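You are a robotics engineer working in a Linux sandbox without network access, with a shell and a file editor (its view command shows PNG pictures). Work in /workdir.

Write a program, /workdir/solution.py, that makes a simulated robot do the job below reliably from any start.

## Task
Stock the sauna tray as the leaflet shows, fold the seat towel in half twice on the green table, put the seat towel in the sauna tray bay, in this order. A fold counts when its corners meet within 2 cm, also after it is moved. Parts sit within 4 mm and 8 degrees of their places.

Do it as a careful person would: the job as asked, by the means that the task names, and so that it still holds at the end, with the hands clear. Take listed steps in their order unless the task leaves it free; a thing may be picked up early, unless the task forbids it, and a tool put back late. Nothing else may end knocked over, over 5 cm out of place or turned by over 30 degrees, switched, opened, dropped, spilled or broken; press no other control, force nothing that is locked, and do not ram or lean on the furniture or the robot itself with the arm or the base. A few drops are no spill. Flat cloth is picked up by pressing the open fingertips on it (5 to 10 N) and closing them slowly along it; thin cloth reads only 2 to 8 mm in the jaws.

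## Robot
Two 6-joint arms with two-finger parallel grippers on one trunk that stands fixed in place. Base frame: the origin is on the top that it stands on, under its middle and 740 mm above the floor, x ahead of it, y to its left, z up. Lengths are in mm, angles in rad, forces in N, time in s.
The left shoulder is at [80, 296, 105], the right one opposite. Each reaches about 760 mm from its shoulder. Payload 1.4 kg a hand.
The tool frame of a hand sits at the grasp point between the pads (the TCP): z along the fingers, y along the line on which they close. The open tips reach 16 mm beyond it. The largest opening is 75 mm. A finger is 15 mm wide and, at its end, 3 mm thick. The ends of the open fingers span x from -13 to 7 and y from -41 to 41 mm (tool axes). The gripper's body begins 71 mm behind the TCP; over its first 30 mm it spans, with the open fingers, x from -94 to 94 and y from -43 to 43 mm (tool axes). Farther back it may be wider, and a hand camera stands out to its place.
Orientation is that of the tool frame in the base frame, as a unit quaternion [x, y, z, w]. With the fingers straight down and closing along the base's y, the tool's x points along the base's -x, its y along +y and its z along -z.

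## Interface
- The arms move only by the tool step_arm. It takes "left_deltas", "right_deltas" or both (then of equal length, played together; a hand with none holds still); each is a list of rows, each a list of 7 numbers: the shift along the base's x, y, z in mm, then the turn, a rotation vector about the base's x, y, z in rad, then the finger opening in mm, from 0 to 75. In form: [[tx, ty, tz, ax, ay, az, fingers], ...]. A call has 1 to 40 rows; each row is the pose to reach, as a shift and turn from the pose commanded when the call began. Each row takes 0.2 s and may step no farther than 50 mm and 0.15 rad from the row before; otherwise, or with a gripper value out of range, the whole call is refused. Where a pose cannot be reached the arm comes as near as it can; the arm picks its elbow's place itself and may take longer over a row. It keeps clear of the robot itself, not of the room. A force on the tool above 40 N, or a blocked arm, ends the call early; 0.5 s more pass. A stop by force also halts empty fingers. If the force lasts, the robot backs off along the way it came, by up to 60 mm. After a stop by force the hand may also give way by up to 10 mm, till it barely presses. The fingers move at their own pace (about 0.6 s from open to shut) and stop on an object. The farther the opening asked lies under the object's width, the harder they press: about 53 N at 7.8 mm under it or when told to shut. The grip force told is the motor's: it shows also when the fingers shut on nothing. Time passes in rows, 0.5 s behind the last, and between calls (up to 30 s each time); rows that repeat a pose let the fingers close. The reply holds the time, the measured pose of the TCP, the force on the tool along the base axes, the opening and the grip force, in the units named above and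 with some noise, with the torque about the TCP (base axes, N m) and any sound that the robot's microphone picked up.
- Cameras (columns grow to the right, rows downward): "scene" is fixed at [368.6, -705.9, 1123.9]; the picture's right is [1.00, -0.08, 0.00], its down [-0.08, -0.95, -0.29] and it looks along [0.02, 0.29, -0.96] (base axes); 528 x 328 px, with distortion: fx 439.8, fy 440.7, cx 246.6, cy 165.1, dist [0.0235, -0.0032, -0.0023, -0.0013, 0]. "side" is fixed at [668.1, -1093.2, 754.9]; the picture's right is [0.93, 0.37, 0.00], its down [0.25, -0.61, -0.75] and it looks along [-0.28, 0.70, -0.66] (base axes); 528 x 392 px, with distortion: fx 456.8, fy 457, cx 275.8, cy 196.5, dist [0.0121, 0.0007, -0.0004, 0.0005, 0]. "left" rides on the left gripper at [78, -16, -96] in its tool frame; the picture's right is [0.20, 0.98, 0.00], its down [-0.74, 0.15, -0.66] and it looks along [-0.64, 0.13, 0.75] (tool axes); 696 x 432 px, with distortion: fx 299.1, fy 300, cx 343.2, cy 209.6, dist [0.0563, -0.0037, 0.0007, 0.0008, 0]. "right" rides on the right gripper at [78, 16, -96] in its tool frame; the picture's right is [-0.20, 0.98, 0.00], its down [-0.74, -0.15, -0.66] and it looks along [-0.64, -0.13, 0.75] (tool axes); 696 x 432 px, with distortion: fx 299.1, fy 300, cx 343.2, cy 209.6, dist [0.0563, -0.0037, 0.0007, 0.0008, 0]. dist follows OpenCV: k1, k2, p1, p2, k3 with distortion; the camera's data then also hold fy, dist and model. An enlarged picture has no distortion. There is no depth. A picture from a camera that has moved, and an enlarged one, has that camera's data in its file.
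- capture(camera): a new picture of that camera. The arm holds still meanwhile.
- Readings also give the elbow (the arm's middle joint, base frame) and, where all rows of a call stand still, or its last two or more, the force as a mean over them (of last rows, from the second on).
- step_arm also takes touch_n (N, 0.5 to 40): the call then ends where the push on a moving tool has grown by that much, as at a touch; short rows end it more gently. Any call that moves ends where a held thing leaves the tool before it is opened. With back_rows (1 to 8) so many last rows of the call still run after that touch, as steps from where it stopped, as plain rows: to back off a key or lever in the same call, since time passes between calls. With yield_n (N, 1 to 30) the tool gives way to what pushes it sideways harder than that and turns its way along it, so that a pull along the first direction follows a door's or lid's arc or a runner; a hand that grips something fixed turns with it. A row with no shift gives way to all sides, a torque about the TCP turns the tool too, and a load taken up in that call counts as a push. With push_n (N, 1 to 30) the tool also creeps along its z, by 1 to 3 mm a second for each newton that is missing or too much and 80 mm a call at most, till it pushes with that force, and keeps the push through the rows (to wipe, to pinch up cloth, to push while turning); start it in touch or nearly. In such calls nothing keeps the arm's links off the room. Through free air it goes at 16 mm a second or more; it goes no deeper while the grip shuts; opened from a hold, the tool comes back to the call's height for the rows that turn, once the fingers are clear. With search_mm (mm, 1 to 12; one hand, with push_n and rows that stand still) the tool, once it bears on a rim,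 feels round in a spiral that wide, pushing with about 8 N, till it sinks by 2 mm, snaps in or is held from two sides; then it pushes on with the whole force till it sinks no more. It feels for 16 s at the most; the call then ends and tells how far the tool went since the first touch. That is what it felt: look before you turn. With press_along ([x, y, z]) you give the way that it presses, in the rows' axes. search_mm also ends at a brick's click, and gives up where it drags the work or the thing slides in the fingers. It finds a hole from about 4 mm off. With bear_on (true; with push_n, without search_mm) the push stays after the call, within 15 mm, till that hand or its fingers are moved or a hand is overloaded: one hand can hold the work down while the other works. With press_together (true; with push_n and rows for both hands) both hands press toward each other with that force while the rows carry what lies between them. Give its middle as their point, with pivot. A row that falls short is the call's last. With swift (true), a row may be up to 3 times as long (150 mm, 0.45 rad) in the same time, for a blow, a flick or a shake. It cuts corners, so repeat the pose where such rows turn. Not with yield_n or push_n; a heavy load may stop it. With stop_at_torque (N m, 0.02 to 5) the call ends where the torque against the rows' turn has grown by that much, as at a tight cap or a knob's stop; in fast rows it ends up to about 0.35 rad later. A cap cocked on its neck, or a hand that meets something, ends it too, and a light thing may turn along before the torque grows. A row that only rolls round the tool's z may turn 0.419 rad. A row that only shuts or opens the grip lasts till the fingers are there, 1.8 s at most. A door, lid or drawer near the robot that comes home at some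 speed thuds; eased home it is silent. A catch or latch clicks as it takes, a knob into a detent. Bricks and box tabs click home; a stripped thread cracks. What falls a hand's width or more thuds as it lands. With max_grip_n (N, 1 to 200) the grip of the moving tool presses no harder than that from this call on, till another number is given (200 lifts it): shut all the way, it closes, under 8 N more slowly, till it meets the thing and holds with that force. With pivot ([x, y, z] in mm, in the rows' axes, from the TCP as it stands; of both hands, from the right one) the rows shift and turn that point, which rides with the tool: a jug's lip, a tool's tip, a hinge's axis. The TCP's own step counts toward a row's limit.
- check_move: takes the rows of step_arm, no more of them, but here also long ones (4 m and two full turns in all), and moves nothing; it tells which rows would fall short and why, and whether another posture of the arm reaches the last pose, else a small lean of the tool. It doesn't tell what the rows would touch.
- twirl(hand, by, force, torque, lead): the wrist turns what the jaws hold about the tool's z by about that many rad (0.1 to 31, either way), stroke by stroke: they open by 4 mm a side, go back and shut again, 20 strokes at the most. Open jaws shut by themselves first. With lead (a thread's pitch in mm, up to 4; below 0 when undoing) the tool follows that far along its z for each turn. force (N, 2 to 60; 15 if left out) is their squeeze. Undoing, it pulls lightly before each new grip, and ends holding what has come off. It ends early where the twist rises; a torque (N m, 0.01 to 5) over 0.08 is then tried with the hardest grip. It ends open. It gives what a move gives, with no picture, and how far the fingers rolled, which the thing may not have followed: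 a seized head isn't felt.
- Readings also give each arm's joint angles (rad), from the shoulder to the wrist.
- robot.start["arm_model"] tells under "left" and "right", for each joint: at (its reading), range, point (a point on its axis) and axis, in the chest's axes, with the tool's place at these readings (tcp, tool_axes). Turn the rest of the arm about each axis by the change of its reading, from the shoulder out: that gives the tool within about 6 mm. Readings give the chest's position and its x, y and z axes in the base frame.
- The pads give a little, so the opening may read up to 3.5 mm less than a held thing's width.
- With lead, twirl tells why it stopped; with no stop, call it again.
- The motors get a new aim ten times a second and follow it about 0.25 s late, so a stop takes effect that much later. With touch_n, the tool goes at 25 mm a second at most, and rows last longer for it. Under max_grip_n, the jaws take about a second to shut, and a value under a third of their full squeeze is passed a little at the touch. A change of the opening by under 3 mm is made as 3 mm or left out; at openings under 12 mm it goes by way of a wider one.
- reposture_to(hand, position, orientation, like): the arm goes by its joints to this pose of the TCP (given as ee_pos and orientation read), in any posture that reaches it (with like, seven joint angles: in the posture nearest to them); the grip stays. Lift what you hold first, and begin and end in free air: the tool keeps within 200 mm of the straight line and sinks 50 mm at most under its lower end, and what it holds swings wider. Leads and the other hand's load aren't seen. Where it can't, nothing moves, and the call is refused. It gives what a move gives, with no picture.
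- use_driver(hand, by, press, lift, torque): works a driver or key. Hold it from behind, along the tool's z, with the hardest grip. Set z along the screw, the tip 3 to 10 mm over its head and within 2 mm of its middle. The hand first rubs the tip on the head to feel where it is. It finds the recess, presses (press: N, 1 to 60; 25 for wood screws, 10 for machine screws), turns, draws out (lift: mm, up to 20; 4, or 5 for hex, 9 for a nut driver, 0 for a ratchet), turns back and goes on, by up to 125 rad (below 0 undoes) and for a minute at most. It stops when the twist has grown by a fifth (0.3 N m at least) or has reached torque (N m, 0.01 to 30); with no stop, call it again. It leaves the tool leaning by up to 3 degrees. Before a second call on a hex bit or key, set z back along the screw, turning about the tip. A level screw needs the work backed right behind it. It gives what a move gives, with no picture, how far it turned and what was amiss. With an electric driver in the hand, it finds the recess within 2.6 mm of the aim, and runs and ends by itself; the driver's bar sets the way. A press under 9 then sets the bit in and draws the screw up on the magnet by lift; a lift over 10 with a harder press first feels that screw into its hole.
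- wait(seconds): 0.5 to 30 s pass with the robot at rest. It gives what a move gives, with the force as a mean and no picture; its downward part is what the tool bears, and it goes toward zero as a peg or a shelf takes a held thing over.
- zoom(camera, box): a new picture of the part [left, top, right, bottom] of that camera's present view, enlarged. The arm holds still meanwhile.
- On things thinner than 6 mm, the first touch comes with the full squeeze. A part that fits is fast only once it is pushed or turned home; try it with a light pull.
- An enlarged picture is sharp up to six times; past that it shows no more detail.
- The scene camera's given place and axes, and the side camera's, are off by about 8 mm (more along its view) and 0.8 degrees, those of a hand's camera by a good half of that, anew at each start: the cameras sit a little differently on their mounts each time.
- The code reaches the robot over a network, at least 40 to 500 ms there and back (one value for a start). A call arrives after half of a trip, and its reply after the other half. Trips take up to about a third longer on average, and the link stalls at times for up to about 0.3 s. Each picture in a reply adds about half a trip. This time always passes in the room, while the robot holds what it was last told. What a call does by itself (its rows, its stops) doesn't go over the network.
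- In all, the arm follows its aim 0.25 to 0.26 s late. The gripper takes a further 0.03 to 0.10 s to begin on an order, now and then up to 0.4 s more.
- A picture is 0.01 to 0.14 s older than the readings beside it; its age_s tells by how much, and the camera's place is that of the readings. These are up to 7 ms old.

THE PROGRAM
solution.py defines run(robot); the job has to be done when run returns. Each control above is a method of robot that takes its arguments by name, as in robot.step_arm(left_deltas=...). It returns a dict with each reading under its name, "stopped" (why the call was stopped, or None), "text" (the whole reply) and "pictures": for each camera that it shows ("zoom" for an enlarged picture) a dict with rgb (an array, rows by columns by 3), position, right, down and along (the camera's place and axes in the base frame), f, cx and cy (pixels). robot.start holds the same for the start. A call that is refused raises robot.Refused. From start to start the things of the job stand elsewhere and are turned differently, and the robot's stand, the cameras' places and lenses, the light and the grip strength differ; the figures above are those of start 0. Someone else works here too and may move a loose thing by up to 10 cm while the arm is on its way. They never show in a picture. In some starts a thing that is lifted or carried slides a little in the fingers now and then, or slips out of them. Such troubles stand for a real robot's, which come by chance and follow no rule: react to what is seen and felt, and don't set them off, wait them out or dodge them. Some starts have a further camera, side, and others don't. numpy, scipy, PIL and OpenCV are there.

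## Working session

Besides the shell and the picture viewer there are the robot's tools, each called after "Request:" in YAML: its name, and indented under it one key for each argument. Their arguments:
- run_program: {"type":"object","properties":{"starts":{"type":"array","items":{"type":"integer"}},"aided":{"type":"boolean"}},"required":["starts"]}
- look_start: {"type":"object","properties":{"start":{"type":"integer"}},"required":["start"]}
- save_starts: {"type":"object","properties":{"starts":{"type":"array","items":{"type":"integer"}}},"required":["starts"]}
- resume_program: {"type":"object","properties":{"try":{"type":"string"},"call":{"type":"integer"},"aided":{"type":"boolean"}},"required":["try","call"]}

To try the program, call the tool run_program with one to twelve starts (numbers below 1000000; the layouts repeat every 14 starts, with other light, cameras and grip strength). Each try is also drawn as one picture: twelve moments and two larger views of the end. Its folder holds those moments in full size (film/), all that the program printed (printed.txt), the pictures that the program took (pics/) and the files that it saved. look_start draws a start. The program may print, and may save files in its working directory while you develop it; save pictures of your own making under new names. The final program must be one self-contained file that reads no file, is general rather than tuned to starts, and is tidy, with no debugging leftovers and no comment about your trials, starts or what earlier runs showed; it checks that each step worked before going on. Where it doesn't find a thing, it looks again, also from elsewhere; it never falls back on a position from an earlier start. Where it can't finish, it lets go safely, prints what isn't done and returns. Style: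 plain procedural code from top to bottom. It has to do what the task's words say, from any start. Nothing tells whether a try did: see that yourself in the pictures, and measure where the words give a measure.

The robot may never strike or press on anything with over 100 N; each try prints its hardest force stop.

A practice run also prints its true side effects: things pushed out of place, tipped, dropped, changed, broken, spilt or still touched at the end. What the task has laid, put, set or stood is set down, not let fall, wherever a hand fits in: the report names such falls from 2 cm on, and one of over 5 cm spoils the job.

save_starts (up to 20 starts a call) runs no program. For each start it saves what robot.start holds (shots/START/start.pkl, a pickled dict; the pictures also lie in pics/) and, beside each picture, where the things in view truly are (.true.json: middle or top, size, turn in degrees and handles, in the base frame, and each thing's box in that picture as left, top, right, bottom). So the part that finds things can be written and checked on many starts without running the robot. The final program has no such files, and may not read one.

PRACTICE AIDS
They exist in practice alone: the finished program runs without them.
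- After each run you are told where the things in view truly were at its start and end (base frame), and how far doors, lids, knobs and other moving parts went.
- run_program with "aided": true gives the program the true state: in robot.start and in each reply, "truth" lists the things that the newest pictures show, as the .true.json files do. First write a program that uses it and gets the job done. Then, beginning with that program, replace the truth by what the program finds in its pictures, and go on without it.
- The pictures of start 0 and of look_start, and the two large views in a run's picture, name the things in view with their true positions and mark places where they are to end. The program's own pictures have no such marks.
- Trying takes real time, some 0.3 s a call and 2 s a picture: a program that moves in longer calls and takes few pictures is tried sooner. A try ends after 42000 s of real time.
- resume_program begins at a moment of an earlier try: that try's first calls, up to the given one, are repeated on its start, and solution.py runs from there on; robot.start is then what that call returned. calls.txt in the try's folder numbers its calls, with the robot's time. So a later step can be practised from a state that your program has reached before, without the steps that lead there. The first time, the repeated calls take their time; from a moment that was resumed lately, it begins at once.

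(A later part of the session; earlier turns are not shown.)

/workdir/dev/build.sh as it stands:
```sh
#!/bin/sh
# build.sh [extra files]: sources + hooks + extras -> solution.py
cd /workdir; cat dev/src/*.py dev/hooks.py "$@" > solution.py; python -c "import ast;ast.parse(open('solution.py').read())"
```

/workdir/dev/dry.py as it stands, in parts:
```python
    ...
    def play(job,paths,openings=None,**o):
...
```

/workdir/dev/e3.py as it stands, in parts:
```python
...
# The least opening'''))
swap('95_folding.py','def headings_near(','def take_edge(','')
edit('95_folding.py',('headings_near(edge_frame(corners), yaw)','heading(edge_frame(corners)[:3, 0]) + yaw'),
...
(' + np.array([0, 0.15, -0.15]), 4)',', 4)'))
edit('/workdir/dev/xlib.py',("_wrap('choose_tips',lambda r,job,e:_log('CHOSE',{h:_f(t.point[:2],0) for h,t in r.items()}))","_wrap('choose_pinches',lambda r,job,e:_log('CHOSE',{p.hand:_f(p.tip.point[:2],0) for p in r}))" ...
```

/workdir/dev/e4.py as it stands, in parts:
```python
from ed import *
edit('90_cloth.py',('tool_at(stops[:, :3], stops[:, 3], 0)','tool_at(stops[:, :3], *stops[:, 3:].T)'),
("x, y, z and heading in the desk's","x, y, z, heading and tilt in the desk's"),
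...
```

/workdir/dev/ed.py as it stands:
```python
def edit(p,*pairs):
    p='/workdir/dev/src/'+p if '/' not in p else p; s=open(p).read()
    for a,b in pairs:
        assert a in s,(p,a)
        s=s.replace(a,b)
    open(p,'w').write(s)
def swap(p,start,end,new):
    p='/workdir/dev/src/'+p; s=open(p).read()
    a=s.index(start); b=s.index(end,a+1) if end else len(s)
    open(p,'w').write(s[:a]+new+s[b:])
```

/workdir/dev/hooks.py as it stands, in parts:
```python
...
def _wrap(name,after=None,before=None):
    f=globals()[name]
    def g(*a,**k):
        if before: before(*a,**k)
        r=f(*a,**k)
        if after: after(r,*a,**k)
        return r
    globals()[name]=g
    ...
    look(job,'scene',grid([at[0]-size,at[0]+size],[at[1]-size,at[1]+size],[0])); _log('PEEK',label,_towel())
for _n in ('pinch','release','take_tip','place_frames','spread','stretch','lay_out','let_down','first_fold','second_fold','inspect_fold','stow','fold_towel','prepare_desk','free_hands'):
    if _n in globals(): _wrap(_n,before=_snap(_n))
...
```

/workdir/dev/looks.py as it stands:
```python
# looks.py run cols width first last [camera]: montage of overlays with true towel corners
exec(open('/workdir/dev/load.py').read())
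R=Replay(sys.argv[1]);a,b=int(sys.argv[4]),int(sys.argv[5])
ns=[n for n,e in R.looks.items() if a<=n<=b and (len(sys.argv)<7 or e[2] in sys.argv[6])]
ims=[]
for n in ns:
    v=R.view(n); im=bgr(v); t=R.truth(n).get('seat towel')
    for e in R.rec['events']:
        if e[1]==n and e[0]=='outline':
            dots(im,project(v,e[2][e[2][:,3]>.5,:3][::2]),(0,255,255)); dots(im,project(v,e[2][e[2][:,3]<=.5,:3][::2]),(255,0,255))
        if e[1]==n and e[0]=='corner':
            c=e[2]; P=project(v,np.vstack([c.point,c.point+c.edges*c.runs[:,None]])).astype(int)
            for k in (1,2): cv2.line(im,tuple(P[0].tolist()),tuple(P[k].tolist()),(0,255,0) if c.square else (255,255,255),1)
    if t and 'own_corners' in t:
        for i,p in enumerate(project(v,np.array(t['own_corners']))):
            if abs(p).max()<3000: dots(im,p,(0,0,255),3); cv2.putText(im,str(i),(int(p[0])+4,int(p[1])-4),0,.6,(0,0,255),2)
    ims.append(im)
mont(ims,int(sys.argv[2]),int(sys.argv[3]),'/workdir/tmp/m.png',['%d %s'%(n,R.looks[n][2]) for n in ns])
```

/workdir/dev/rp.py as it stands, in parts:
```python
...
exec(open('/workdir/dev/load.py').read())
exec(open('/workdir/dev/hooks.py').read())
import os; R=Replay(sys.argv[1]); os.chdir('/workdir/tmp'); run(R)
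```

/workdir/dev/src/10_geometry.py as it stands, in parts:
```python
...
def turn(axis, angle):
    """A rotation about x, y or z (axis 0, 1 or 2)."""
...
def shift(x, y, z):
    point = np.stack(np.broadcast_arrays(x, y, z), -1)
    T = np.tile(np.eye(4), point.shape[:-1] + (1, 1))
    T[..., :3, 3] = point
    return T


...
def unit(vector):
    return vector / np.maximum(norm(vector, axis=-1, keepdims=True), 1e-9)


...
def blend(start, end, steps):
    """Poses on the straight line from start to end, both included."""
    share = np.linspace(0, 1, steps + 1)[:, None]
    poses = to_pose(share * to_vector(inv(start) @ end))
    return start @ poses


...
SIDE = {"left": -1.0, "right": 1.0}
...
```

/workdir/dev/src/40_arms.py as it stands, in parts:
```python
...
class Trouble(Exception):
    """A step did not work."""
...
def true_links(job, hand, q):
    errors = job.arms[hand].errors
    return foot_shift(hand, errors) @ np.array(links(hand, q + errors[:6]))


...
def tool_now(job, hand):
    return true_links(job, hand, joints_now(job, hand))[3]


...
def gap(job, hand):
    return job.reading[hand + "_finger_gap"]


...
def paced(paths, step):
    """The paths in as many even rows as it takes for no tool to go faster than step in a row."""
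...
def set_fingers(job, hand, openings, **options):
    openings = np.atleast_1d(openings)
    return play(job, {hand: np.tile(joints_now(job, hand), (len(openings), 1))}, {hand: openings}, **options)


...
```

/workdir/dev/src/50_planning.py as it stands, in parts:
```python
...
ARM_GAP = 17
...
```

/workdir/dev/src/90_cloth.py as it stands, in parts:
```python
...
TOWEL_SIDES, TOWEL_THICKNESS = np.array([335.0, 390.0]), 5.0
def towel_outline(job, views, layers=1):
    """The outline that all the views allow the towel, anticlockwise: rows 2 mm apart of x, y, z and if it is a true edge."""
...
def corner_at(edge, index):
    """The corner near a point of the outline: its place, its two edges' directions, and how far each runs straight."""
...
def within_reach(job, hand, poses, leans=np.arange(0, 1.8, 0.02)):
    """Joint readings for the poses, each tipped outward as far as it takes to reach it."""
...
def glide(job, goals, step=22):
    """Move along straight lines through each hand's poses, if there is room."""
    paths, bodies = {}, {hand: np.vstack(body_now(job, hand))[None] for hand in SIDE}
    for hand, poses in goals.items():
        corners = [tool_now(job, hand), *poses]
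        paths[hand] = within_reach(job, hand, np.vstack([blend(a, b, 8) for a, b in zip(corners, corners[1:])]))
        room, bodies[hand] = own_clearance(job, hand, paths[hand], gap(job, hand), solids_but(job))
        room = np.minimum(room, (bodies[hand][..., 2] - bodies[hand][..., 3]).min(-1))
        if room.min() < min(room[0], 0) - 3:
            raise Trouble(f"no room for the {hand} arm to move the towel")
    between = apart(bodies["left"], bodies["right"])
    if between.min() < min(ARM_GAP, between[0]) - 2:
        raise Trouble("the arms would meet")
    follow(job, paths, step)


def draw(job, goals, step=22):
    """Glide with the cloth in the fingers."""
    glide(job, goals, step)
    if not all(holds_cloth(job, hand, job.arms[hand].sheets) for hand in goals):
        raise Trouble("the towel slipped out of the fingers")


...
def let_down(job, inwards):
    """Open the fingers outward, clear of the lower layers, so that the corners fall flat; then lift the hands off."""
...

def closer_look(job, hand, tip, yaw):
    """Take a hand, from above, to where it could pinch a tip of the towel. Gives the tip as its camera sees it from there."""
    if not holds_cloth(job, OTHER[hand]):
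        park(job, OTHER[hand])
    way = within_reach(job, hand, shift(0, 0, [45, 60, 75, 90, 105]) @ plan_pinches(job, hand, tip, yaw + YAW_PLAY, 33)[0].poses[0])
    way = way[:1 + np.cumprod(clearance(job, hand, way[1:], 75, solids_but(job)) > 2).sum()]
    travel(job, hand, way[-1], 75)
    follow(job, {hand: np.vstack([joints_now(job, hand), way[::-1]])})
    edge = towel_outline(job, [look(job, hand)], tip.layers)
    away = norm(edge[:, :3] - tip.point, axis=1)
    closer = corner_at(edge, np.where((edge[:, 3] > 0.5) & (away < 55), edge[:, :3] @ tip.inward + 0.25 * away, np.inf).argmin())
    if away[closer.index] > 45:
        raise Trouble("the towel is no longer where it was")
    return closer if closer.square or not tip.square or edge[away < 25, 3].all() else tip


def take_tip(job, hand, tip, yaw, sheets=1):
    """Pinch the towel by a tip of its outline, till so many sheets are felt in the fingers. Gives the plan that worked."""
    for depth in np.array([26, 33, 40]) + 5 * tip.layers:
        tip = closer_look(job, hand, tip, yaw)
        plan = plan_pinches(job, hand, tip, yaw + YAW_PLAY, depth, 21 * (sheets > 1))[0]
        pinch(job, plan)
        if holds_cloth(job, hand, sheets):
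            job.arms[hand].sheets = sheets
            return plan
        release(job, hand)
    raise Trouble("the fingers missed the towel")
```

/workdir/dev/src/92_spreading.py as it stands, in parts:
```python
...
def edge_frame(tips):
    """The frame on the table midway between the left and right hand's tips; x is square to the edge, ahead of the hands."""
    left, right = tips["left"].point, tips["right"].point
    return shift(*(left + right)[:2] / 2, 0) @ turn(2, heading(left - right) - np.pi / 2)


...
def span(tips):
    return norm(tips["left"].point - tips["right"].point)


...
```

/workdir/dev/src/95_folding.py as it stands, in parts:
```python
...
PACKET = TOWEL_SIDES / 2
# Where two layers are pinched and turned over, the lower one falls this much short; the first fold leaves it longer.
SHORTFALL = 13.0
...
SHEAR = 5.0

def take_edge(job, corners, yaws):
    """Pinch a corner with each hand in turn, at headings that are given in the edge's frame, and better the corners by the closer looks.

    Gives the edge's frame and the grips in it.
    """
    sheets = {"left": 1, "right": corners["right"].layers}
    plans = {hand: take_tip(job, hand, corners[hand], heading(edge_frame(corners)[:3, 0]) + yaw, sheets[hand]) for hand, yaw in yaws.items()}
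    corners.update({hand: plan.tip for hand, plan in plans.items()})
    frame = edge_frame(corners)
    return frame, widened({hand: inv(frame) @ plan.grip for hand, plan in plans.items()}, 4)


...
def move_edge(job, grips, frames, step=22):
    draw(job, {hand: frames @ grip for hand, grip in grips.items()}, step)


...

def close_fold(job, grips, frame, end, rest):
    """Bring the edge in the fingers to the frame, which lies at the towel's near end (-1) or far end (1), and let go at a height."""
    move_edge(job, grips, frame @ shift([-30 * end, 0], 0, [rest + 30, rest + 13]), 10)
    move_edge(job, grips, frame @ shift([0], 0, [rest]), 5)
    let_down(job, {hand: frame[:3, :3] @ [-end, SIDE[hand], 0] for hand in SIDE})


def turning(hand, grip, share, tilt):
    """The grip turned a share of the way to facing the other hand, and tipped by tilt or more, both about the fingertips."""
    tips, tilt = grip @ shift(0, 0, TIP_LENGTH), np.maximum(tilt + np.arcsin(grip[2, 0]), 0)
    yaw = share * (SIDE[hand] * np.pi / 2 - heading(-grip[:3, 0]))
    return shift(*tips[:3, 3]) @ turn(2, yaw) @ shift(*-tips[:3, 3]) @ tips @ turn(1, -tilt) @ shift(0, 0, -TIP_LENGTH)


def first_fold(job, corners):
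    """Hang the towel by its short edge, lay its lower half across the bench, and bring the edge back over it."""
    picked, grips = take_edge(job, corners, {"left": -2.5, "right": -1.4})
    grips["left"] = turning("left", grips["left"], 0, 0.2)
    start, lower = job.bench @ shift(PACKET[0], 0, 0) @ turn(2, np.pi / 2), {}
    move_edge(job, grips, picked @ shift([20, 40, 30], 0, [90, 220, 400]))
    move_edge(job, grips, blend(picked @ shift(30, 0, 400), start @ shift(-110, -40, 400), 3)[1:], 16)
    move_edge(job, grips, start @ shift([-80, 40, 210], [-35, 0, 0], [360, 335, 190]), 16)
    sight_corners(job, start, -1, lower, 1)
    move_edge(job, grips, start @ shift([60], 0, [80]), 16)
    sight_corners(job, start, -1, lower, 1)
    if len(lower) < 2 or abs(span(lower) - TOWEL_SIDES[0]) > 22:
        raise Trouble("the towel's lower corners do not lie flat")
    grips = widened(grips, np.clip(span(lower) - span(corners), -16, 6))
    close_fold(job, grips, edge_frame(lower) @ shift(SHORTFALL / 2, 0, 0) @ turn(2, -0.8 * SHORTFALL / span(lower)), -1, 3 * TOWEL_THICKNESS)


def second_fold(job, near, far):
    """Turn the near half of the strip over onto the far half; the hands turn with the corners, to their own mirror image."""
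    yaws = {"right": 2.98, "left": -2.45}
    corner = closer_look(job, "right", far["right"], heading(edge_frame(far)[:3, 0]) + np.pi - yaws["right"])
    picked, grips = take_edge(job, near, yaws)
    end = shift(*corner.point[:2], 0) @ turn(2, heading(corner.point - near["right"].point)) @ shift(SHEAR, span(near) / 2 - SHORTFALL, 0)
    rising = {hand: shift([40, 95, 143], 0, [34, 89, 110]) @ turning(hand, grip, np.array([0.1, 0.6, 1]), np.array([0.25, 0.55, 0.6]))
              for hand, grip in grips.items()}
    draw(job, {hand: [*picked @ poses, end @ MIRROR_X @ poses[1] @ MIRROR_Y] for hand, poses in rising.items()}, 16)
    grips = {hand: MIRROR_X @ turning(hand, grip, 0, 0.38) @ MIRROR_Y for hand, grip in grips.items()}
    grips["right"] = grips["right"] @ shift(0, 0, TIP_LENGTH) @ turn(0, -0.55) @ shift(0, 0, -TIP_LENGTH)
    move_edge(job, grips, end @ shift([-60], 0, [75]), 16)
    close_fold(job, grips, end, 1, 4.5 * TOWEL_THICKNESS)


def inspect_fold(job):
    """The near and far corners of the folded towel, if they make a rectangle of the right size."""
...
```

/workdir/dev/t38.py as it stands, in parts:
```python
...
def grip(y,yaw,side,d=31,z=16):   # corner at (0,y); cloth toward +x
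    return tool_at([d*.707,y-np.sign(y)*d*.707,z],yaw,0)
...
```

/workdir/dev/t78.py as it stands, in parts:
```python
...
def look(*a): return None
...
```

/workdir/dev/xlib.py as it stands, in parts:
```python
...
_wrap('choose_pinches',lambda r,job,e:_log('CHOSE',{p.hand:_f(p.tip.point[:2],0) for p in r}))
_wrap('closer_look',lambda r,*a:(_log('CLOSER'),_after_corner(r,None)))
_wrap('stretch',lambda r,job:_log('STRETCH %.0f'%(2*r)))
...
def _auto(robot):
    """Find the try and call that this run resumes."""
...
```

```bash
cd /workdir/dev
python - <<'E'
from ed import *
swap('95_folding.py','# Where two layers are pinched','def take_edge','''# Round the second fold, the inner layer gains twice this on the outer one; the first fold shares that out to both its ends.
GAIN = 9.0


''')
swap('95_folding.py','def close_fold','def turning','''def close_fold(job, grips, frame, end, rest):
    """Bring the edge in the fingers to a height over the frame, which lies at the towel's near end (-1) or far end (1)."""
    move_edge(job, grips, frame @ shift([-30 * end, 0], 0, [rest + 30, rest + 13]), 10)
    move_edge(job, grips, frame @ shift([0], 0, [rest]), 5)


''')
edit('95_folding.py',('''    close_fold(job, grips, edge_frame(lower) @ shift(SHORTFALL / 2, 0, 0) @ turn(2, -0.8 * SHORTFALL / span(lower)), -1, 3 * TOWEL_THICKNESS)
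''','''    close_fold(job, grips, edge_frame(lower) @ shift(2, -GAIN, 0), -1, 3 * TOWEL_THICKNESS)
    let_down(job, {hand: start[:3, :3] @ [1, SIDE[hand], 0] for hand in SIDE})


def smooth_fold(job, inward, corner, station):
    """Let the upper layers slide out of the right hand's loosened fingers, which draws them taut against the left hand.

    That hand pulls them back by as much as the camera, from its station, sees them jut out over the lower corner; then it lets go.
    """
    goal = shift(*-75 * inward) @ tool_now(job, "right")
    set_fingers(job, "right", [gap(job, "right") + 2.5] * 2)
    for _ in range(3):
        if not play(job, paced({"right": within_reach(job, "right", blend(tool_now(job, "right"), goal, 8))}, 5)):
            break
    set_fingers(job, "right", 30)
    glide(job, {"right": [shift(0, 0, 40) @ goal, station]})
    jut = (corner.point - nearby_tip(job, "right", corner, 4).point) @ inward
    draw(job, {"left": [shift(*np.clip(jut - 2, 0, 35) * inward) @ tool_now(job, "left")]}, 4)
    let_down(job, {"left": -inward})
'''),('''    picked, grips = take_edge(job, near, yaws)
''','''    station = tool_now(job, "right")
    picked, grips = take_edge(job, near, yaws)
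'''),('shift(SHEAR, span(near) / 2 - SHORTFALL, 0)','shift(7, span(near) / 2 + 10, 0)'),
('''    close_fold(job, grips, end, 1, 4.5 * TOWEL_THICKNESS)
''','''    close_fold(job, grips, end, 1, 4.5 * TOWEL_THICKNESS)
    smooth_fold(job, end[:3, 1], corner, station)
'''))
edit('90_cloth.py',('''def closer_look(job''','''def nearby_tip(job, hand, tip, layers):
    """A tip of the towel as the camera of a hand that stands close to it sees it."""
    edge = towel_outline(job, [look(job, hand)], layers)
    away = norm(edge[:, :3] - tip.point, axis=1)
    closer = corner_at(edge, np.where((edge[:, 3] > 0.5) & (away < 55), edge[:, :3] @ tip.inward + 0.25 * away, np.inf).argmin())
    if away[closer.index] > 45:
        raise Trouble("the towel is no longer where it was")
    return closer if closer.square or not tip.square or edge[away < 25, 3].all() else tip


def closer_look(job'''))
swap('90_cloth.py','''    edge = towel_outline(job, [look(job, hand)], tip.layers)''','def take_tip','''    return nearby_tip(job, hand, tip, tip.layers)


''')
edit('90_cloth.py',('between.min() < min(ARM_GAP, between[0]) - 2','between.min() < -ARM_GAP'))
edit('/workdir/dev/xlib.py',("_wrap('closer_look',","_wrap('nearby_tip',"))
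edit('/workdir/dev/hooks.py',("'second_fold',","'second_fold','smooth_fold',"))
E
cat > x9.py <<'E'

def _main(robot):
    job=_auto(robot); job.folds=2
    out=unit((tool_now(job,'right')-tool_now(job,'left'))[:3,3]*[1,1,0])
    draw(job,{h:[shift(*-20*out)@tool_now(job,h)] for h in SIDE},5)
    rec=_pk.load(open('/workdir/runs/066_start136/rec.pkl','rb'))
    corner=[e[2] for e in rec['events'] if e[0]=='corner' and e[1]==719][-1]
    station=true_links(job,'right',np.delete(rec['calls'][717][2]['right_joint angles'],2))[3]
    smooth_fold(job,-out,corner,station)
    inspect_fold(job)
E
cd ..; sh dev/build.sh dev/xlib.py dev/x9.py; python dev/names.py; grep -n "130 \*" dev/src/*.py
```

```text
unused ['run'] twice [] lines 2432
dev/src/60_survey.py:124:    openness = cv2.blur(np.float32(view.bare), (int(min(130 * view.scale, 200)),) * 2)
```

Request:
resume_program:
  try: "066_start136"
  call: 750
  aided: true

```text
start 136: the program ran to its end; ended at 1628 s after 20 calls; force stops 0; side effects: none; picture: runs/069_start136/film.png
truly, at the start (base frame, mm): tar shampoo bottle middle [376.0, -264.0, 57.0], turned 66.0 degrees; lotion bottle middle [357.0, -399.0, 52.0], turned -63.0 degrees; birch scent bottle middle [216.0, -346.0, 49.0], turned -41.0 degrees; sauna honey bottle middle [273.0, -443.0, 40.0], turned 39.0 degrees; tar soap bar middle [231.0, -405.0, 35.0], turned 30.0 degrees; sauna sand timer middle [463.0, -269.0, 9.0], turned -42.0 degrees; nail brush middle [391.0, -353.0, 43.0], turned 93.0 degrees; pumice stone middle [172.0, -389.0, 38.0], turned 58.0 degrees; seat towel middle [230.0, -118.0, 22.0], its own corners [[203.0, -99.0, 3.0], [110.0, -88.0, 5.0], [171.0, -218.0, 5.0], [370.0, -20.0, 3.0]], 29%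 lying open; green table top [375.0, -191.0, 0.0], turned -45.0 degrees; sauna tray bay top [541.0, -463.0, 5.0], turned -45.0 degrees; sauna tray middle [502.0, -502.0, 15.0], turned -45.0 degrees
truly, at the end (base frame, mm): tar shampoo bottle middle [466.0, -675.0, 63.0], turned 35.0 degrees; lotion bottle middle [331.0, -538.0, 58.0], turned -93.0 degrees; birch scent bottle middle [421.0, -631.0, 55.0], turned 21.0 degrees; sauna honey bottle middle [375.0, -584.0, 46.0], turned 54.0 degrees; tar soap bar middle [505.0, -628.0, 41.0], turned -45.0 degrees; sauna sand timer middle [458.0, -582.0, 71.0], turned -46.0 degrees; nail brush middle [419.0, -541.0, 49.0], turned -45.0 degrees; pumice stone middle [372.0, -496.0, 44.0], turned 135.0 degrees; seat towel middle [404.0, -143.0, 13.0], its own corners [[440.0, -250.0, 31.0], [438.0, -252.0, 3.0], [438.0, -252.0, 9.0], [444.0, -260.0, 19.0]], 27% lying open; green table top [375.0, -191.0, 0.0], turned -45.0 degrees; sauna tray bay top [541.0, -463.0, 5.0], turned -45.0 degrees
resuming 066_start136 (np.float64(0.44494897427837254), 750)
770 t1626 END cpu 1 rss 204 8
```

```bash
cd /workdir; cut -c1-150 runs/069_start136/log.txt | head -40; python dev/looks.py 069_start136 3 600 750 800 && cp tmp/m.png tmp/a.png
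```

```text
755 t1596   step l 5 d 9.0 17.9 -0.0 at 486 -79 50 F -3 -0 -0 gap 3.7 43.6  
755 t1596   step r 5 d 9.1 17.4 -0.4 at 423 -217 38 F -0 2 -0 gap 6.2 29.4  
755 t1596 SMOOTH_FOLD
756 t1597   step r 2 d 0.0 0.0 0.0 at 424 -217 38 F 0 1 -0 gap 9.0 3.3  
757 t1600   step r 16 d -34.9 -65.1 1.3 at 407 -250 38 F -0 0 -0 gap 8.4 0.0  stopped in row 8 (right hand): the held thing left the tool; the command
758 t1603   step r 9 d -17.4 -31.9 0.8 at 390 -283 39 F -0 1 0 gap 8.4 0.1  
759 t1604   step r 1 d 0.0 0.0 0.0 at 389 -283 39 F -0 0 -0 gap 30.4 0.0  
760 t1608   step r 15 d 23.7 24.4 30.0 at 413 -258 69 F -2 0 -0 gap 30.4 0.0  
761 t1608  outline r761 321 TRUE 440 -250 31 | 438 -252 3 | 438 -252 9 | 445 -260 19 open 0.26
761 t1608 CLOSER
761 t1608  corner 427 -257 square 87 runs [78 48] true#2 err -10.7 -5.3 1.0
762 t1610   step l 1 d 0.0 -0.0 0.0 at 486 -78 50 F -1 -0 1 gap 3.7 43.4  
762 t1610 LET_DOWN
763 t1612   step l 4 d 17.8 7.9 7.9 at 503 -68 56 F 2 -0 1 gap 44.5 0.0  
764 t1614   step l 6 d -3.0 28.2 60.3 at 502 -40 116 F 3 -1 0 gap 44.5 0.0  
764 t1614 INSPECT_FOLD
765 t1618   step l 16 d -335.5 240.9 169.1 at 168 198 288 F 1 1 1 gap 44.5 0.1  
766 t1623   step r 20 d -333.2 -417.6 163.3 at 79 -678 233 F 0 -2 0 gap 30.4 0.1  
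767 t1626   step r 10 d -247.2 122.4 98.3 at -168 -554 330 F 1 0 -1 gap 30.4 0.0  
769 t1626  outline s769 360 TRUE 440 -250 31 | 438 -252 3 | 438 -252 9 | 444 -260 19 open 0.27
769 t1626  corner 366 -12 square 82 runs [ 84 214] true#0 err -73.6 237.6 -11.0
769 t1626  corner 294 -197 square 89 runs [216 180] true#2 err -144.3 54.9 11.0
769 t1626  corner 526 -82 square 101 runs [112 120] true#0 err 86.1 168.0 -11.0
769 t1626  corner 450 -249 square 103 runs [158 212] true#3 err 5.6 11.0 1.0
769 t1626 SIDES 174 164 198 184
769 t1626 STACK fold2 -2 1 3 | -2 1 9 | 6 -4 19 | -1 3 31 max 11
770 t1626 PEEK  TRUE 440 -250 31 | 438 -252 3 | 438 -252 9 | 444 -260 19 open 0.27
770 t1626 END cpu 1 rss 204 8
```

View /workdir/tmp/a.png

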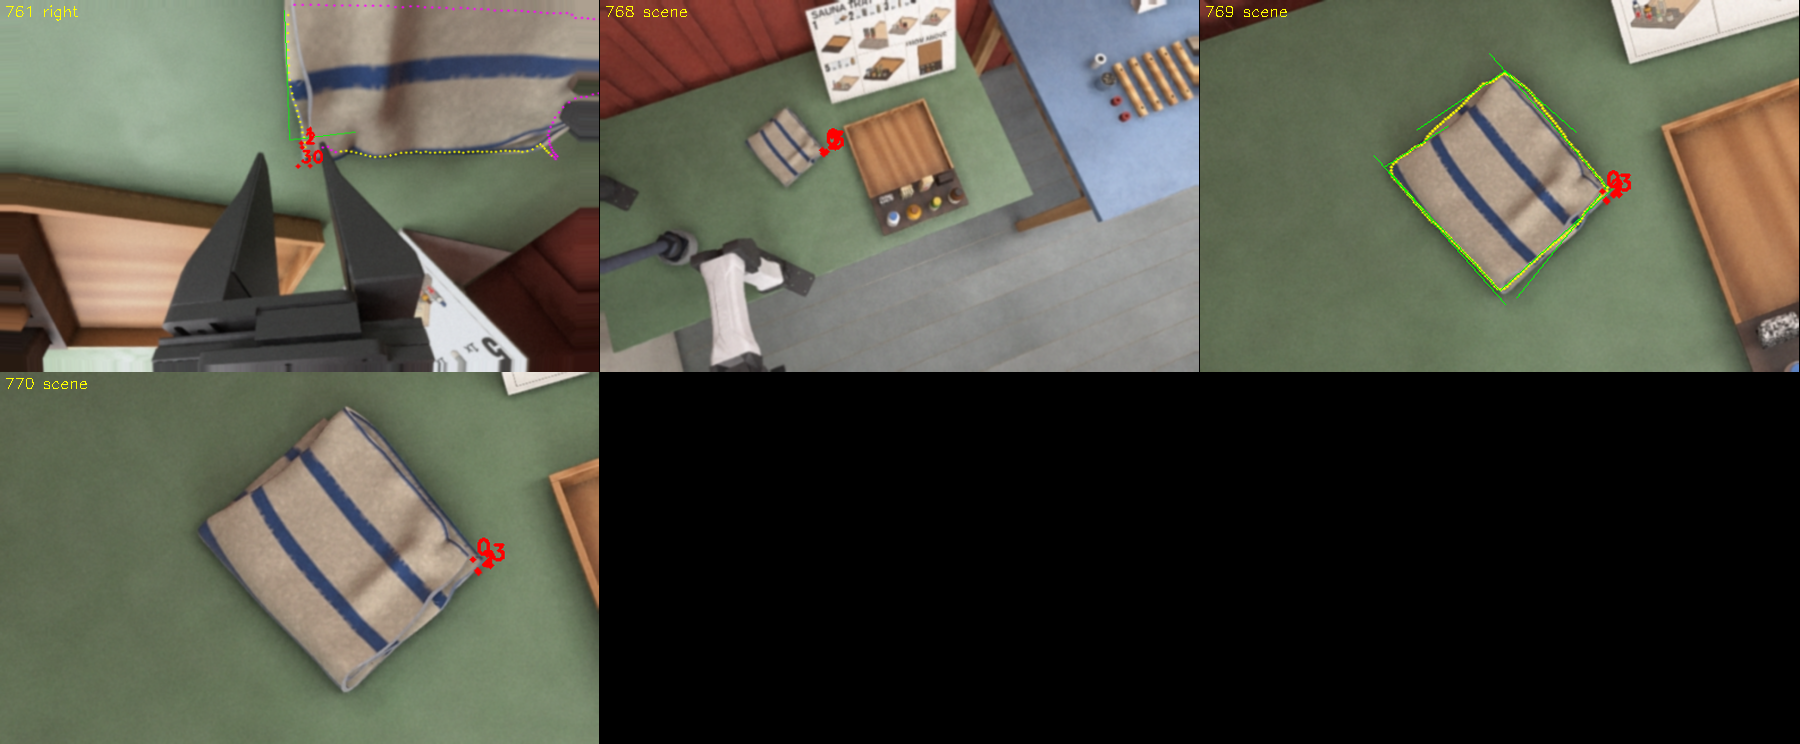

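```bash
cd /workdir/dev && python - <<'E'
from ed import *
edit('95_folding.py',('GAIN = 9.0','GAIN = 6.0'),('edge_frame(lower) @ shift(2, -GAIN, 0), -1,','edge_frame(lower) @ shift(4.5, -GAIN, 0) @ turn(2, -0.02), -1,'),
('"right") + 2.5] * 2','"right") + 2.2] * 2'),('''goal, station]})
''','''goal, station]})
    set_fingers(job, "right", 75)
'''),('shift(7, span(near) / 2 + 10, 0)','shift(6, span(near) / 2 + 7, 0)'))
E
cat src/60_survey.py
```

```text
# ---------------------------------------------------------------- finding things

PARKED = {"right": np.array([-2.3, -0.2, 1.4, 1.0, 1.57, 0.0]), "left": np.array([0.75, -0.85, 1.8, 1.3, 1.57, 0.0])}
HEADINGS = np.arange(24) * np.pi / 12


def level(pose):
    """The pose set upright on the table."""
    return shift(pose[0, 3], pose[1, 3], 0) @ turn(2, heading(pose[:3, 0]))


def middle_of(thing, pose):
    return apply(pose, np.array([[0, 0, thing.size[2] / 2]]))[..., 0, :]


def around(thing, pose, margin):
    """The corners of a box that encloses the thing with a margin."""
    return apply(pose, grid([-1, 1], [-1, 1], [-1, 1]) * (thing.size / 2 + margin) + [0, 0, thing.size[2] / 2])


def resting_doubt(thing, pose, sideways, yaw):
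    return doubt_about(pose, shift(*middle_of(thing, pose)), (sideways, sideways, 0.8), (0.006, 0.006, yaw))


def distinct(thing, poses, scores, spacing, count):
    """The best few of the poses that differ from one another by the spacing or more."""
    poses, chosen = poses[np.argsort(-scores)], []
    while len(poses) and len(chosen) < count:
        chosen.append(poses[0])
        poses = poses[norm(around(thing, poses, 0) - around(thing, poses[0], 0), axis=2).max(1) > spacing]
    return chosen


def merit(found):
    return found.colour + found.share


def hide_parts(job, view, behind=None):
    """Mask the known parts, or only those that stand nearer to the camera than the given pose."""
    covered = SimpleNamespace(**vars(view))
    covered.hidden = view.hidden.copy()
    for name, pose in job.poses.items():
        if behind is None or norm((pose - view.pose)[:2, 3]) < norm((behind - view.pose)[:2, 3]) - 1:
            for piece in PARTS[name].pieces:
                hide(covered, apply(pose, piece))
    return covered


def find_tray(job):
    """The tray's pose as the scene camera sees it."""
    view = look(job, "scene")
    centre = unproject(view, cv2.minMaxLoc(cv2.GaussianBlur(likeness(view, "tray"), (0, 0), 20))[3], 0)
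    x, y, yaw = grid(np.arange(-75, 76, 15), np.arange(-75, 76, 15), HEADINGS).T
    poses = shift(centre[0] + x, centre[1] + y, 0) @ turn(2, yaw)
    pose = poses[colour_scores(view, TRAY, poses, 3).argmax()]
    view = hide_parts(job, look(job, "scene", around(TRAY, pose, 40)))
    found = locate(view, TRAY, pose, doubt_about(pose, view.pose, 6, 0.012) + resting_doubt(TRAY, pose, 12, 0.08))
    if found.share < 0.55:
        raise Trouble("the tray is not to be seen")
    return found.pose


def note_room(job, view):
    """Add what the view shows of the table's top and of the wall at its edge."""
    green = cv2.morphologyEx(np.uint8((likeness(view, "table") > 0.6) & (view.hidden == 0)), cv2.MORPH_OPEN, np.ones((7, 7)))
    wall = cv2.morphologyEx(np.uint8(likeness(view, "wall") > 0.7) & np.uint8(view.colour[..., 0] > 0.68), cv2.MORPH_OPEN, np.ones((3, 3)))
    pixels = np.argwhere(green - cv2.erode(green, None))[:, ::-1]
    points = unproject(view, pixels, 0)[:, :2]
    close = (norm(points, axis=1) < 1300) & (norm(points - view.pose[:2, 3], axis=1) < 2.5 * view.pose[2, 3])
    walled = cv2.dilate(wall, np.ones((15, 15)))[pixels[:, 1], pixels[:, 0]] > 0
    job.table = cv2.convexHull(np.vstack([job.table, points[close]]).astype(np.float32))[:, 0]
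    job.wall_foot = np.vstack([job.wall_foot, points[close & walled & (norm(points, axis=1) < 850)]])
    if len(job.wall_foot) > 30:
        foot = np.unique(np.round(job.wall_foot / 5), axis=0) * 5
        a, b = foot[np.random.default_rng(0).integers(len(foot), size=(2, 200))]
        across = unit(b - a + 0.1)[:, ::-1] * [1, -1]
        near = abs(foot @ across.T - (a * across).sum(1)) < 10
        dx, dy, x, y = cv2.fitLine(np.float32(foot[near[:, near.sum(0).argmax()]]), cv2.DIST_L2, 0, 0.01, 0.01)[:, 0]
        along = np.array([dx, dy]) * np.sign(dx * y - dy * x)
        job.fixtures["wall"] = solid(shift(x, y, -100) @ turn(2, heading(along)) @ shift(0, 200, 0), (4000, 400, 2000))


def on_table(job, points):
    """How far inside the table's known top the points lie."""
    outward = unit(np.roll(job.table, -1, 0) - job.table)[:, ::-1] * [1, -1]
    return ((job.table * outward).sum(1) - points[..., :2] @ outward.T).min(-1)


def find_leaflet(job, view):
    x, y, yaw = grid(np.arange(-200, 1100, 30), np.arange(-900, 900, 30), HEADINGS).T
    poses = shift(x, y, 0) @ turn(2, yaw) @ turn(0, LEAFLET_LEAN)
    white = sample(cv2.blur(likeness(view, "paper"), (25, 25)), project(view, middle_of(LEAFLET, poses))[:, None])[:, 0]
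    facing = (unit(poses[:, :2, 3] - job.tray[:2, 3]) * unit(poses[:, :2, 1])).sum(1)
    poses = poses[(white > 0.3) & (on_table(job, middle_of(LEAFLET, poses)) > 0) & (facing > 0.3)]
    found = max((locate(view, LEAFLET, pose, resting_doubt(LEAFLET, pose, 15, 0.1))
                 for pose in distinct(LEAFLET, poses, colour_scores(view, LEAFLET, poses, 2), 60, 4)), key=merit, default=None)
    if not found or found.colour < 0.3:
        raise Trouble("the leaflet is not to be seen")
    job.leaflet = found.pose
    job.fixtures["leaflet"] = solid(found.pose @ shift(0, 40, -30), LEAFLET.size + [0, 80, 30])


def stances(part):
    """The ways in which a part can stand or lie with its middle over the origin."""
    lying = [turn(0, np.pi / 2) @ turn(2, k * np.pi / 2) for k in range(1 if part.round else 4 // len(part.turns))]
    poses = [turn(2, HEADINGS[:24 // len(part.turns)])]
    for T in lying:
        poses.append(shift(0, 0, abs(T[2, :3]) @ part.size / 2) @ turn(2, HEADINGS) @ T @ shift(0, 0, -part.size[2] / 2))
    return np.vstack(poses)


def candidates(job, view, name, places):
    """Likely poses of a part at some of these places, and their scores; upright ones on open table are favoured."""
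    part = PARTS[name]
    places = np.c_[places[:, :2], ground(job, places)]
    others = [part_solid(other, pose) for other, pose in job.poses.items() if other != name] + list(job.fixtures.values())
    places = places[distance(np.c_[places + [0, 0, 9], np.zeros(len(places))][:, None], others) > 8]
    alike = np.max([likeness(view, list(COLOURS)[int(i)]) for i in set(part.skin[:, 7])], 0) * (1 - view.hidden)
    poses = (shift(*places.T)[:, None] @ stances(part)).reshape(-1, 4, 4)
    poses = poses[sample(cv2.blur(alike, (3, 3)), project(view, middle_of(part, poses))[:, None])[:, 0] > 0.4]
    poses = poses[np.argsort(-colour_scores(view, part, poses, 8))[:1200]]
    openness = cv2.blur(np.float32(view.bare), (int(min(130 * view.scale, 200)),) * 2)
    favour = 0.3 * sample(openness, project(view, middle_of(part, poses))[:, None])[:, 0] + 0.05 * (poses[:, 2, 2] > 0.5)
    return poses, colour_scores(view, part, poses) + favour


def places_round(point, reach, step):
    offsets = np.arange(-reach, reach + 1, step)
    return grid(point[0] + offsets, point[1] + offsets, [0])


def find_near(job, view, name, point, reach):
    """The best sighting of a part within reach of a point, or None."""
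    part = PARTS[name]
    poses, scores = candidates(job, view, name, places_round(point, reach, 4 if reach < 30 else 8))
    sightings = [locate(view, part, pose, resting_doubt(part, pose, 3, 0.12)) for pose in distinct(part, poses, scores, 12, 4)]
    return max(sightings, key=merit, default=None)


def find_parts(job, camera):
    """Look all over the table for the parts whose places are not known; a doubtful sighting is kept as a hint."""
    places = places_round((400, -200), 650, 8)
    places = places[(on_table(job, places) > 0) & (norm(places - arm_foot("right"), axis=1) < 720)]
    whole = hide_parts(job, look(job, camera))
    places = places[norm(places - whole.pose[:3, 3], axis=1) < 2.2 * whole.pose[2, 3]]
    pixels = project(whole, places[:, None] + [[0, 0, 20], [0, 0, 40]])
    busy = sample(likeness(whole, "table") + whole.hidden, pixels, 1).min(1) < 0.3
    busy &= distance(np.c_[places + [0, 0, 20], np.zeros(len(places))][:, None], list(job.fixtures.values())) > 0
    tile_size = whole.size / (4.5 if camera == "scene" else 2)
    tiles, views = np.floor(pixels[:, 0] / tile_size), []
    for tile in np.unique(tiles[busy], axis=0):
        if (tiles[busy] == tile).all(1).sum() > 3:
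            view = look(job, camera, unproject(whole, (tile + grid([-0.3, 1.3], [-0.3, 1.3])) * tile_size, 20))
            hide(view, around(LEAFLET, job.leaflet, 5))
            views.append((view, places[(tiles == tile).all(1)]))
    for name in reversed(PARTS):
        if name in job.poses or not views:
            continue
        part, best, best_score = PARTS[name], None, 0
        poses, scores = map(np.concatenate, zip(*[candidates(job, view, name, spots) for view, spots in views]))
        for pose in distinct(part, poses, scores, 1.2 * part.size[2], 7):
            close = hide_parts(job, look(job, camera, around(part, pose, 30)), pose)
            found = find_near(job, close, name, middle_of(part, pose), 16)
            score = merit(found) - 0.12 * (ground(job, middle_of(part, found.pose)) > 0) if found else 0
            if score > best_score:
                best, best_score = found.pose, score
            if best_score > 1.28:
                break
        if best_score > 1.03:
            job.poses[name] = best
        elif best_score > 0.7 and camera == "scene":
            job.hints.append(middle_of(part, best))


def cloth_pixels(view, usable, scale):
    """The pixels that are clearly neither table nor shadow, grown to the sharpest edge round them."""
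    red, blue, light = cv2.split(view.colour)
    table = view.bare
    nearby = cv2.blur(np.float32(np.dstack([light * table * usable, table * usable])), (int(60 * scale) + 9,) * 2)
    light = light - np.minimum(nearby[..., 0] / (nearby[..., 1] + 0.02), 0)
    warmth = red + blue + 0.3 * np.minimum(light, 0)
    shadow = (warmth < 0.1) & (blue - red < 0.2) & (light < -0.3)
    cloth = ~table & (view.rgb.min(2) < 235) & ((warmth > 0.2) & (light > -0.4) | (blue - red > 0.28))
    seeds = np.int32(cv2.erode(np.uint8(table | shadow | ~usable), None) + 2 * cv2.erode(np.uint8(cloth & usable), None))
    labels = cv2.watershed(np.uint8(np.clip(view.colour * [200, 200, 90] + [90, 90, 160], 0, 255)), seeds)
    return (labels != 1) & usable


def towel_mask(job, view):
    """The pixels of the towel, the patch on the table that has the most beige and blue in it; and those where it could be hidden."""
    view, scale = hide_parts(job, view), view.lens[0, 0] / view.pose[2, 3]
    hide(view, around(TRAY, job.tray, 3))
    for thing in (job.fixtures["leaflet"], job.fixtures["trunk"]):
        hide(view, apply(inv(thing.inverse), grid([-1, 1], [-1, 1], [-1, 1]) * (thing.half + 5)))
    for hand in SIDE:
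        hide(view, arm_foot(hand) * [1, 1, 0] + grid([-42, 42], [-108, 108], [0, 12]))
    ground = unproject(view, np.dstack(np.meshgrid(*map(np.arange, view.size)))[::4, ::4], 0)
    usable = (cv2.resize(np.float32(on_table(job, ground)), view.hidden.shape[::-1]) > 0) & (view.hidden == 0)
    labels = patches(cloth_pixels(view, usable, scale), 2 * int(1.5 * scale) + 3)
    red, blue, light = view.colour[labels > 0].T
    beige = np.bincount(labels[labels > 0], (abs(red - blue - 0.22) < 0.2) | (light > 0.45), 1)
    stripes = np.bincount(labels[labels > 0], np.clip((blue - red) / 0.3, 0, 1) * ((light < 0.3) | (blue - red > 0.25)), 1)
    if (beige * stripes).max() < (20 * scale) ** 4:
        raise Trouble("the towel is not to be seen")
    disc = cv2.getStructuringElement(cv2.MORPH_ELLIPSE, (2 * int(12 * scale) + 1,) * 2)
    cloth = cv2.morphologyEx(np.uint8(labels == (beige * stripes).argmax()), cv2.MORPH_CLOSE, disc)
    return cv2.fillPoly(cloth, cv2.findContours(cloth, cv2.RETR_EXTERNAL, cv2.CHAIN_APPROX_NONE)[0], 1), np.uint8(~usable)


def view_towel(job):
    """The scene camera's view, enlarged on the towel."""
    view = look(job, "scene")
    points = unproject(view, np.argwhere(towel_mask(job, view)[0])[:, ::-1], 0)
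    return look(job, "scene", grid(*zip(points.min(0) - [50, 50, 0], points.max(0) + [50, 50, 0])))


def find_towel(job):
    """The towel as a solid."""
    view = view_towel(job)
    (x, y), size, degrees = cv2.minAreaRect(np.float32(unproject(view, np.argwhere(towel_mask(job, view)[0])[:, ::-1], 20)[:, :2]))
    return solid(shift(x, y, 0) @ turn(2, np.radians(degrees)), (size[0] - 15, size[1] - 15, 50), min(size) / 2 - 8)


def fit_arm(job, sightings):
    """Fit the right arm's errors, and the tray's place, to the hand camera's sightings of the tray."""
    q, seen, weights = (np.array(column) for column in zip(*sightings))
    arm, spread = job.arms["right"], np.r_[ERROR_SPREAD, 15, 15, 0.015]

    def misfit(x):
        arm.errors, (dx, dy, yaw) = np.split(x * spread, [15])
        tray = job.tray @ shift(dx, dy, 0) @ turn(2, yaw)
        off = (weights @ to_vector(inv(tray) @ true_links(job, "right", q)[3] @ mount(job, "right") @ seen)[..., None])[..., 0]
        return np.r_[(off / (1 + (off ** 2).sum(1, keepdims=True) / 20) ** 0.25).ravel(), x]

    result = least_squares(misfit, np.zeros(18))
    good = norm(misfit(result.x)[:-18].reshape(-1, 6), axis=1) < 4.5
    dx, dy, yaw = (result.x * spread)[15:]
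    return job.tray @ shift(dx, dy, 0) @ turn(2, yaw), good.sum()


def tour(job, hand, postures, count):
    """Stop in turn at so many of the postures, as unlike each other as can be."""
    chosen = [nearest(postures, joints_now(job, hand))]
    while len(chosen) < count:
        chosen.append(postures[norm(postures[:, None] - chosen, axis=2).min(1).argmax()])
    while chosen:
        travel(job, hand, chosen.pop(norm(chosen - joints_now(job, hand), axis=1).argmin()), 75)
        yield joints_now(job, hand)


def calibrate(job):
    """Learn where the right hand truly is by looking at the tray from many sides. Gives the tray's pose that fits best."""
    sightings, tray, good = [], job.tray, 0
    for q in tour(job, "right", viewpoints(job, "right", apply(job.tray, np.array([[0, -50, 30]]))[0], 280, 420), 9):
        view = hide_parts(job, look(job, "right", around(TRAY, tray, 60)))
        found = locate(view, TRAY, tray, doubt_about(tray, view.pose, *((12, 0.055) if good < 4 else (6, 0.015))))
        if found.share > 0.55:
            doubt = 4 * inv(found.information + 1e-6 * np.eye(6)) + doubt_about(tray, view.pose, 0.7, 0.002)
            sightings.append((q, inv(view.pose) @ found.pose, inv(np.linalg.cholesky(doubt))))
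            tray, good = fit_arm(job, sightings)
    if good < 6:
        raise Trouble("the right camera's views of the tray do not agree")
    return tray


def landmarks(view):
    """The rays, in the camera's frame, of the picture's distinctive points, and what each looks like."""
    free = 1 - cv2.dilate(view.hidden, np.ones((25, 25)))
    keys, looks = cv2.SIFT_create(contrastThreshold=0.015).detectAndCompute(np.uint8(view.rgb.mean(2)), free)
    if len(keys) < 2:
        return np.zeros((2, 3)), np.zeros((2, 128))
    flat = (np.array([key.pt for key in keys]) - view.lens[:2, 2]) / view.lens.diagonal()[:2]
    return unit(np.c_[flat, np.ones(len(flat))]), np.sqrt(looks / looks.sum(1, keepdims=True))


def match_arms(job, shots):
    """Fit the left arm's errors so that rays to the same landmark meet. A shot is a hand, its joints and landmarks."""
    pairs = []
    for i, j in zip(*np.triu_indices(len(shots), 1)):
        (rays, looks), (other_rays, other_looks) = shots[i][2], shots[j][2]
        unlike = 2 - 2 * looks @ other_looks.T
        best, (first, second) = unlike.argmin(1), np.sort(unlike, 1)[:, :2].T
        sure = (first < 0.6 * second) & (unlike.argmin(0)[best] == np.arange(len(best)))
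        pairs.append(np.c_[np.tile([i, j], (len(best), 1)), rays, other_rays[best]][sure])
    pairs, right = np.vstack(pairs), job.arms["right"].errors
    which, rays = pairs[:, :2].astype(int), pairs[:, 2:].reshape(-1, 2, 3, 1)

    def misses(x):
        job.arms["left"].errors, job.arms["right"].errors = x[:15] * ERROR_SPREAD, right + 0.15 * x[15:] * ERROR_SPREAD
        cameras = np.array([true_links(job, hand, q)[3] @ mount(job, hand) for hand, q, _ in shots])[which]
        turned = (cameras[..., :3, :3] @ rays)[..., 0]
        normals = np.cross(unit(np.diff(cameras[..., :3, 3], axis=1)), turned)
        return (normals[:, 0] * turned[:, 1]).sum(1) / np.sqrt((normals ** 2).sum((1, 2)) + 1e-3)

    def misfit(x, scale):
        off = misses(x) / scale
        return np.r_[np.sign(off) * np.sqrt(np.log1p(off ** 2) / 2), x]

    x = np.zeros(30)
    for scale in (0.05, 0.015, 0.004):
        x = least_squares(misfit, x, args=(scale,), max_nfev=15).x
    across = np.array([hand for hand, *_ in shots])[which]
    agreeing = (abs(misses(x)) < 0.006)[across[:, 0] != across[:, 1]]
    return agreeing.sum() > max(80, 0.4 * len(agreeing))


def calibrate_left(job, point):
    """Learn where the left hand truly is from what both cameras see round a point."""
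    shots = []
    for reach in (380, 450):
        for hand, count in (("right", 4), ("left", 7)):
            for q in tour(job, hand, viewpoints(job, hand, point, reach - 100, reach + 100, point[None]), count):
                shots.append((hand, q, landmarks(look(job, hand))))
            park(job, hand)
        if match_arms(job, shots):
            return
    raise Trouble("the two hand cameras do not agree")


def shift_world(job, change):
    """Correct all that the scene camera has found by the same small move."""
    job.tray, job.leaflet, job.scene_pose = change @ [job.tray, job.leaflet, job.scene_pose]
    job.poses = {name: change @ pose for name, pose in job.poses.items()}
    job.table, job.wall_foot = (points @ change[:2, :2].T + change[:2, 3] for points in (job.table, job.wall_foot))
    for name, thing in dict(job.fixtures, towel=job.towel).items():
        if name in ("wall", "leaflet", "towel"):
            thing.inverse = np.float32(thing.inverse @ inv(change))


def survey(job):
    """Find tray, room and parts with the scene camera; the tray then serves to correct that camera's pose."""
    job.poses, job.arms["right"].errors = {}, np.zeros(15)
    seen = find_tray(job)
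    job.tray = level(seen)
    job.scene_pose = job.tray @ inv(seen) @ job.scene_pose
    job.table, job.wall_foot = np.zeros((0, 2)), np.zeros((0, 2))
    view = look(job, "scene")
    note_room(job, view)
    find_leaflet(job, view)
    find_parts(job, "scene")
    job.towel = find_towel(job)


def begin(robot):
    job = SimpleNamespace(robot=robot, reading=robot.start, arms={}, cameras={}, poses={}, fixtures={},
                          stocked=[], barred=[], hints=[], load=None, towel=None, folds=0, rng=np.random.default_rng(0))
    for camera in ("scene", *SIDE):
        job.cameras[camera] = make_view(robot.capture(camera=camera)["pictures"][camera])
    job.scene_pose = job.cameras["scene"].pose
    for hand in SIDE:
        given = inv(links(hand, joints_now(job, hand))[3]) @ job.cameras[hand].pose
        job.arms[hand] = SimpleNamespace(errors=np.zeros(15), mount=given, opening=75.0, sheets=1)
        job.fixtures[hand + " foot"] = solid(shift(*arm_foot(hand)[:2], 0), (72, 230, 68))
    job.fixtures.update(trunk=solid(np.eye(4), (120, 120, 110), 30), mast=solid(np.eye(4), (60, 60, 2000), 30))
    return job


def rise(job, hand):
    """Lift the hand straight out of the things on the table, tipping it forward to reach that high."""
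    tool = tool_now(job, hand)
    outward = turn(2, heading(tool[:3, 3] - arm_foot(hand)))
    lifted = outward @ turn(1, -0.9) @ inv(outward) @ tool
    lifted[:3, 3] = tool[:3, 3] + [0, 0, 150]
    follow(job, {hand: straight(job, hand, lifted)})
```

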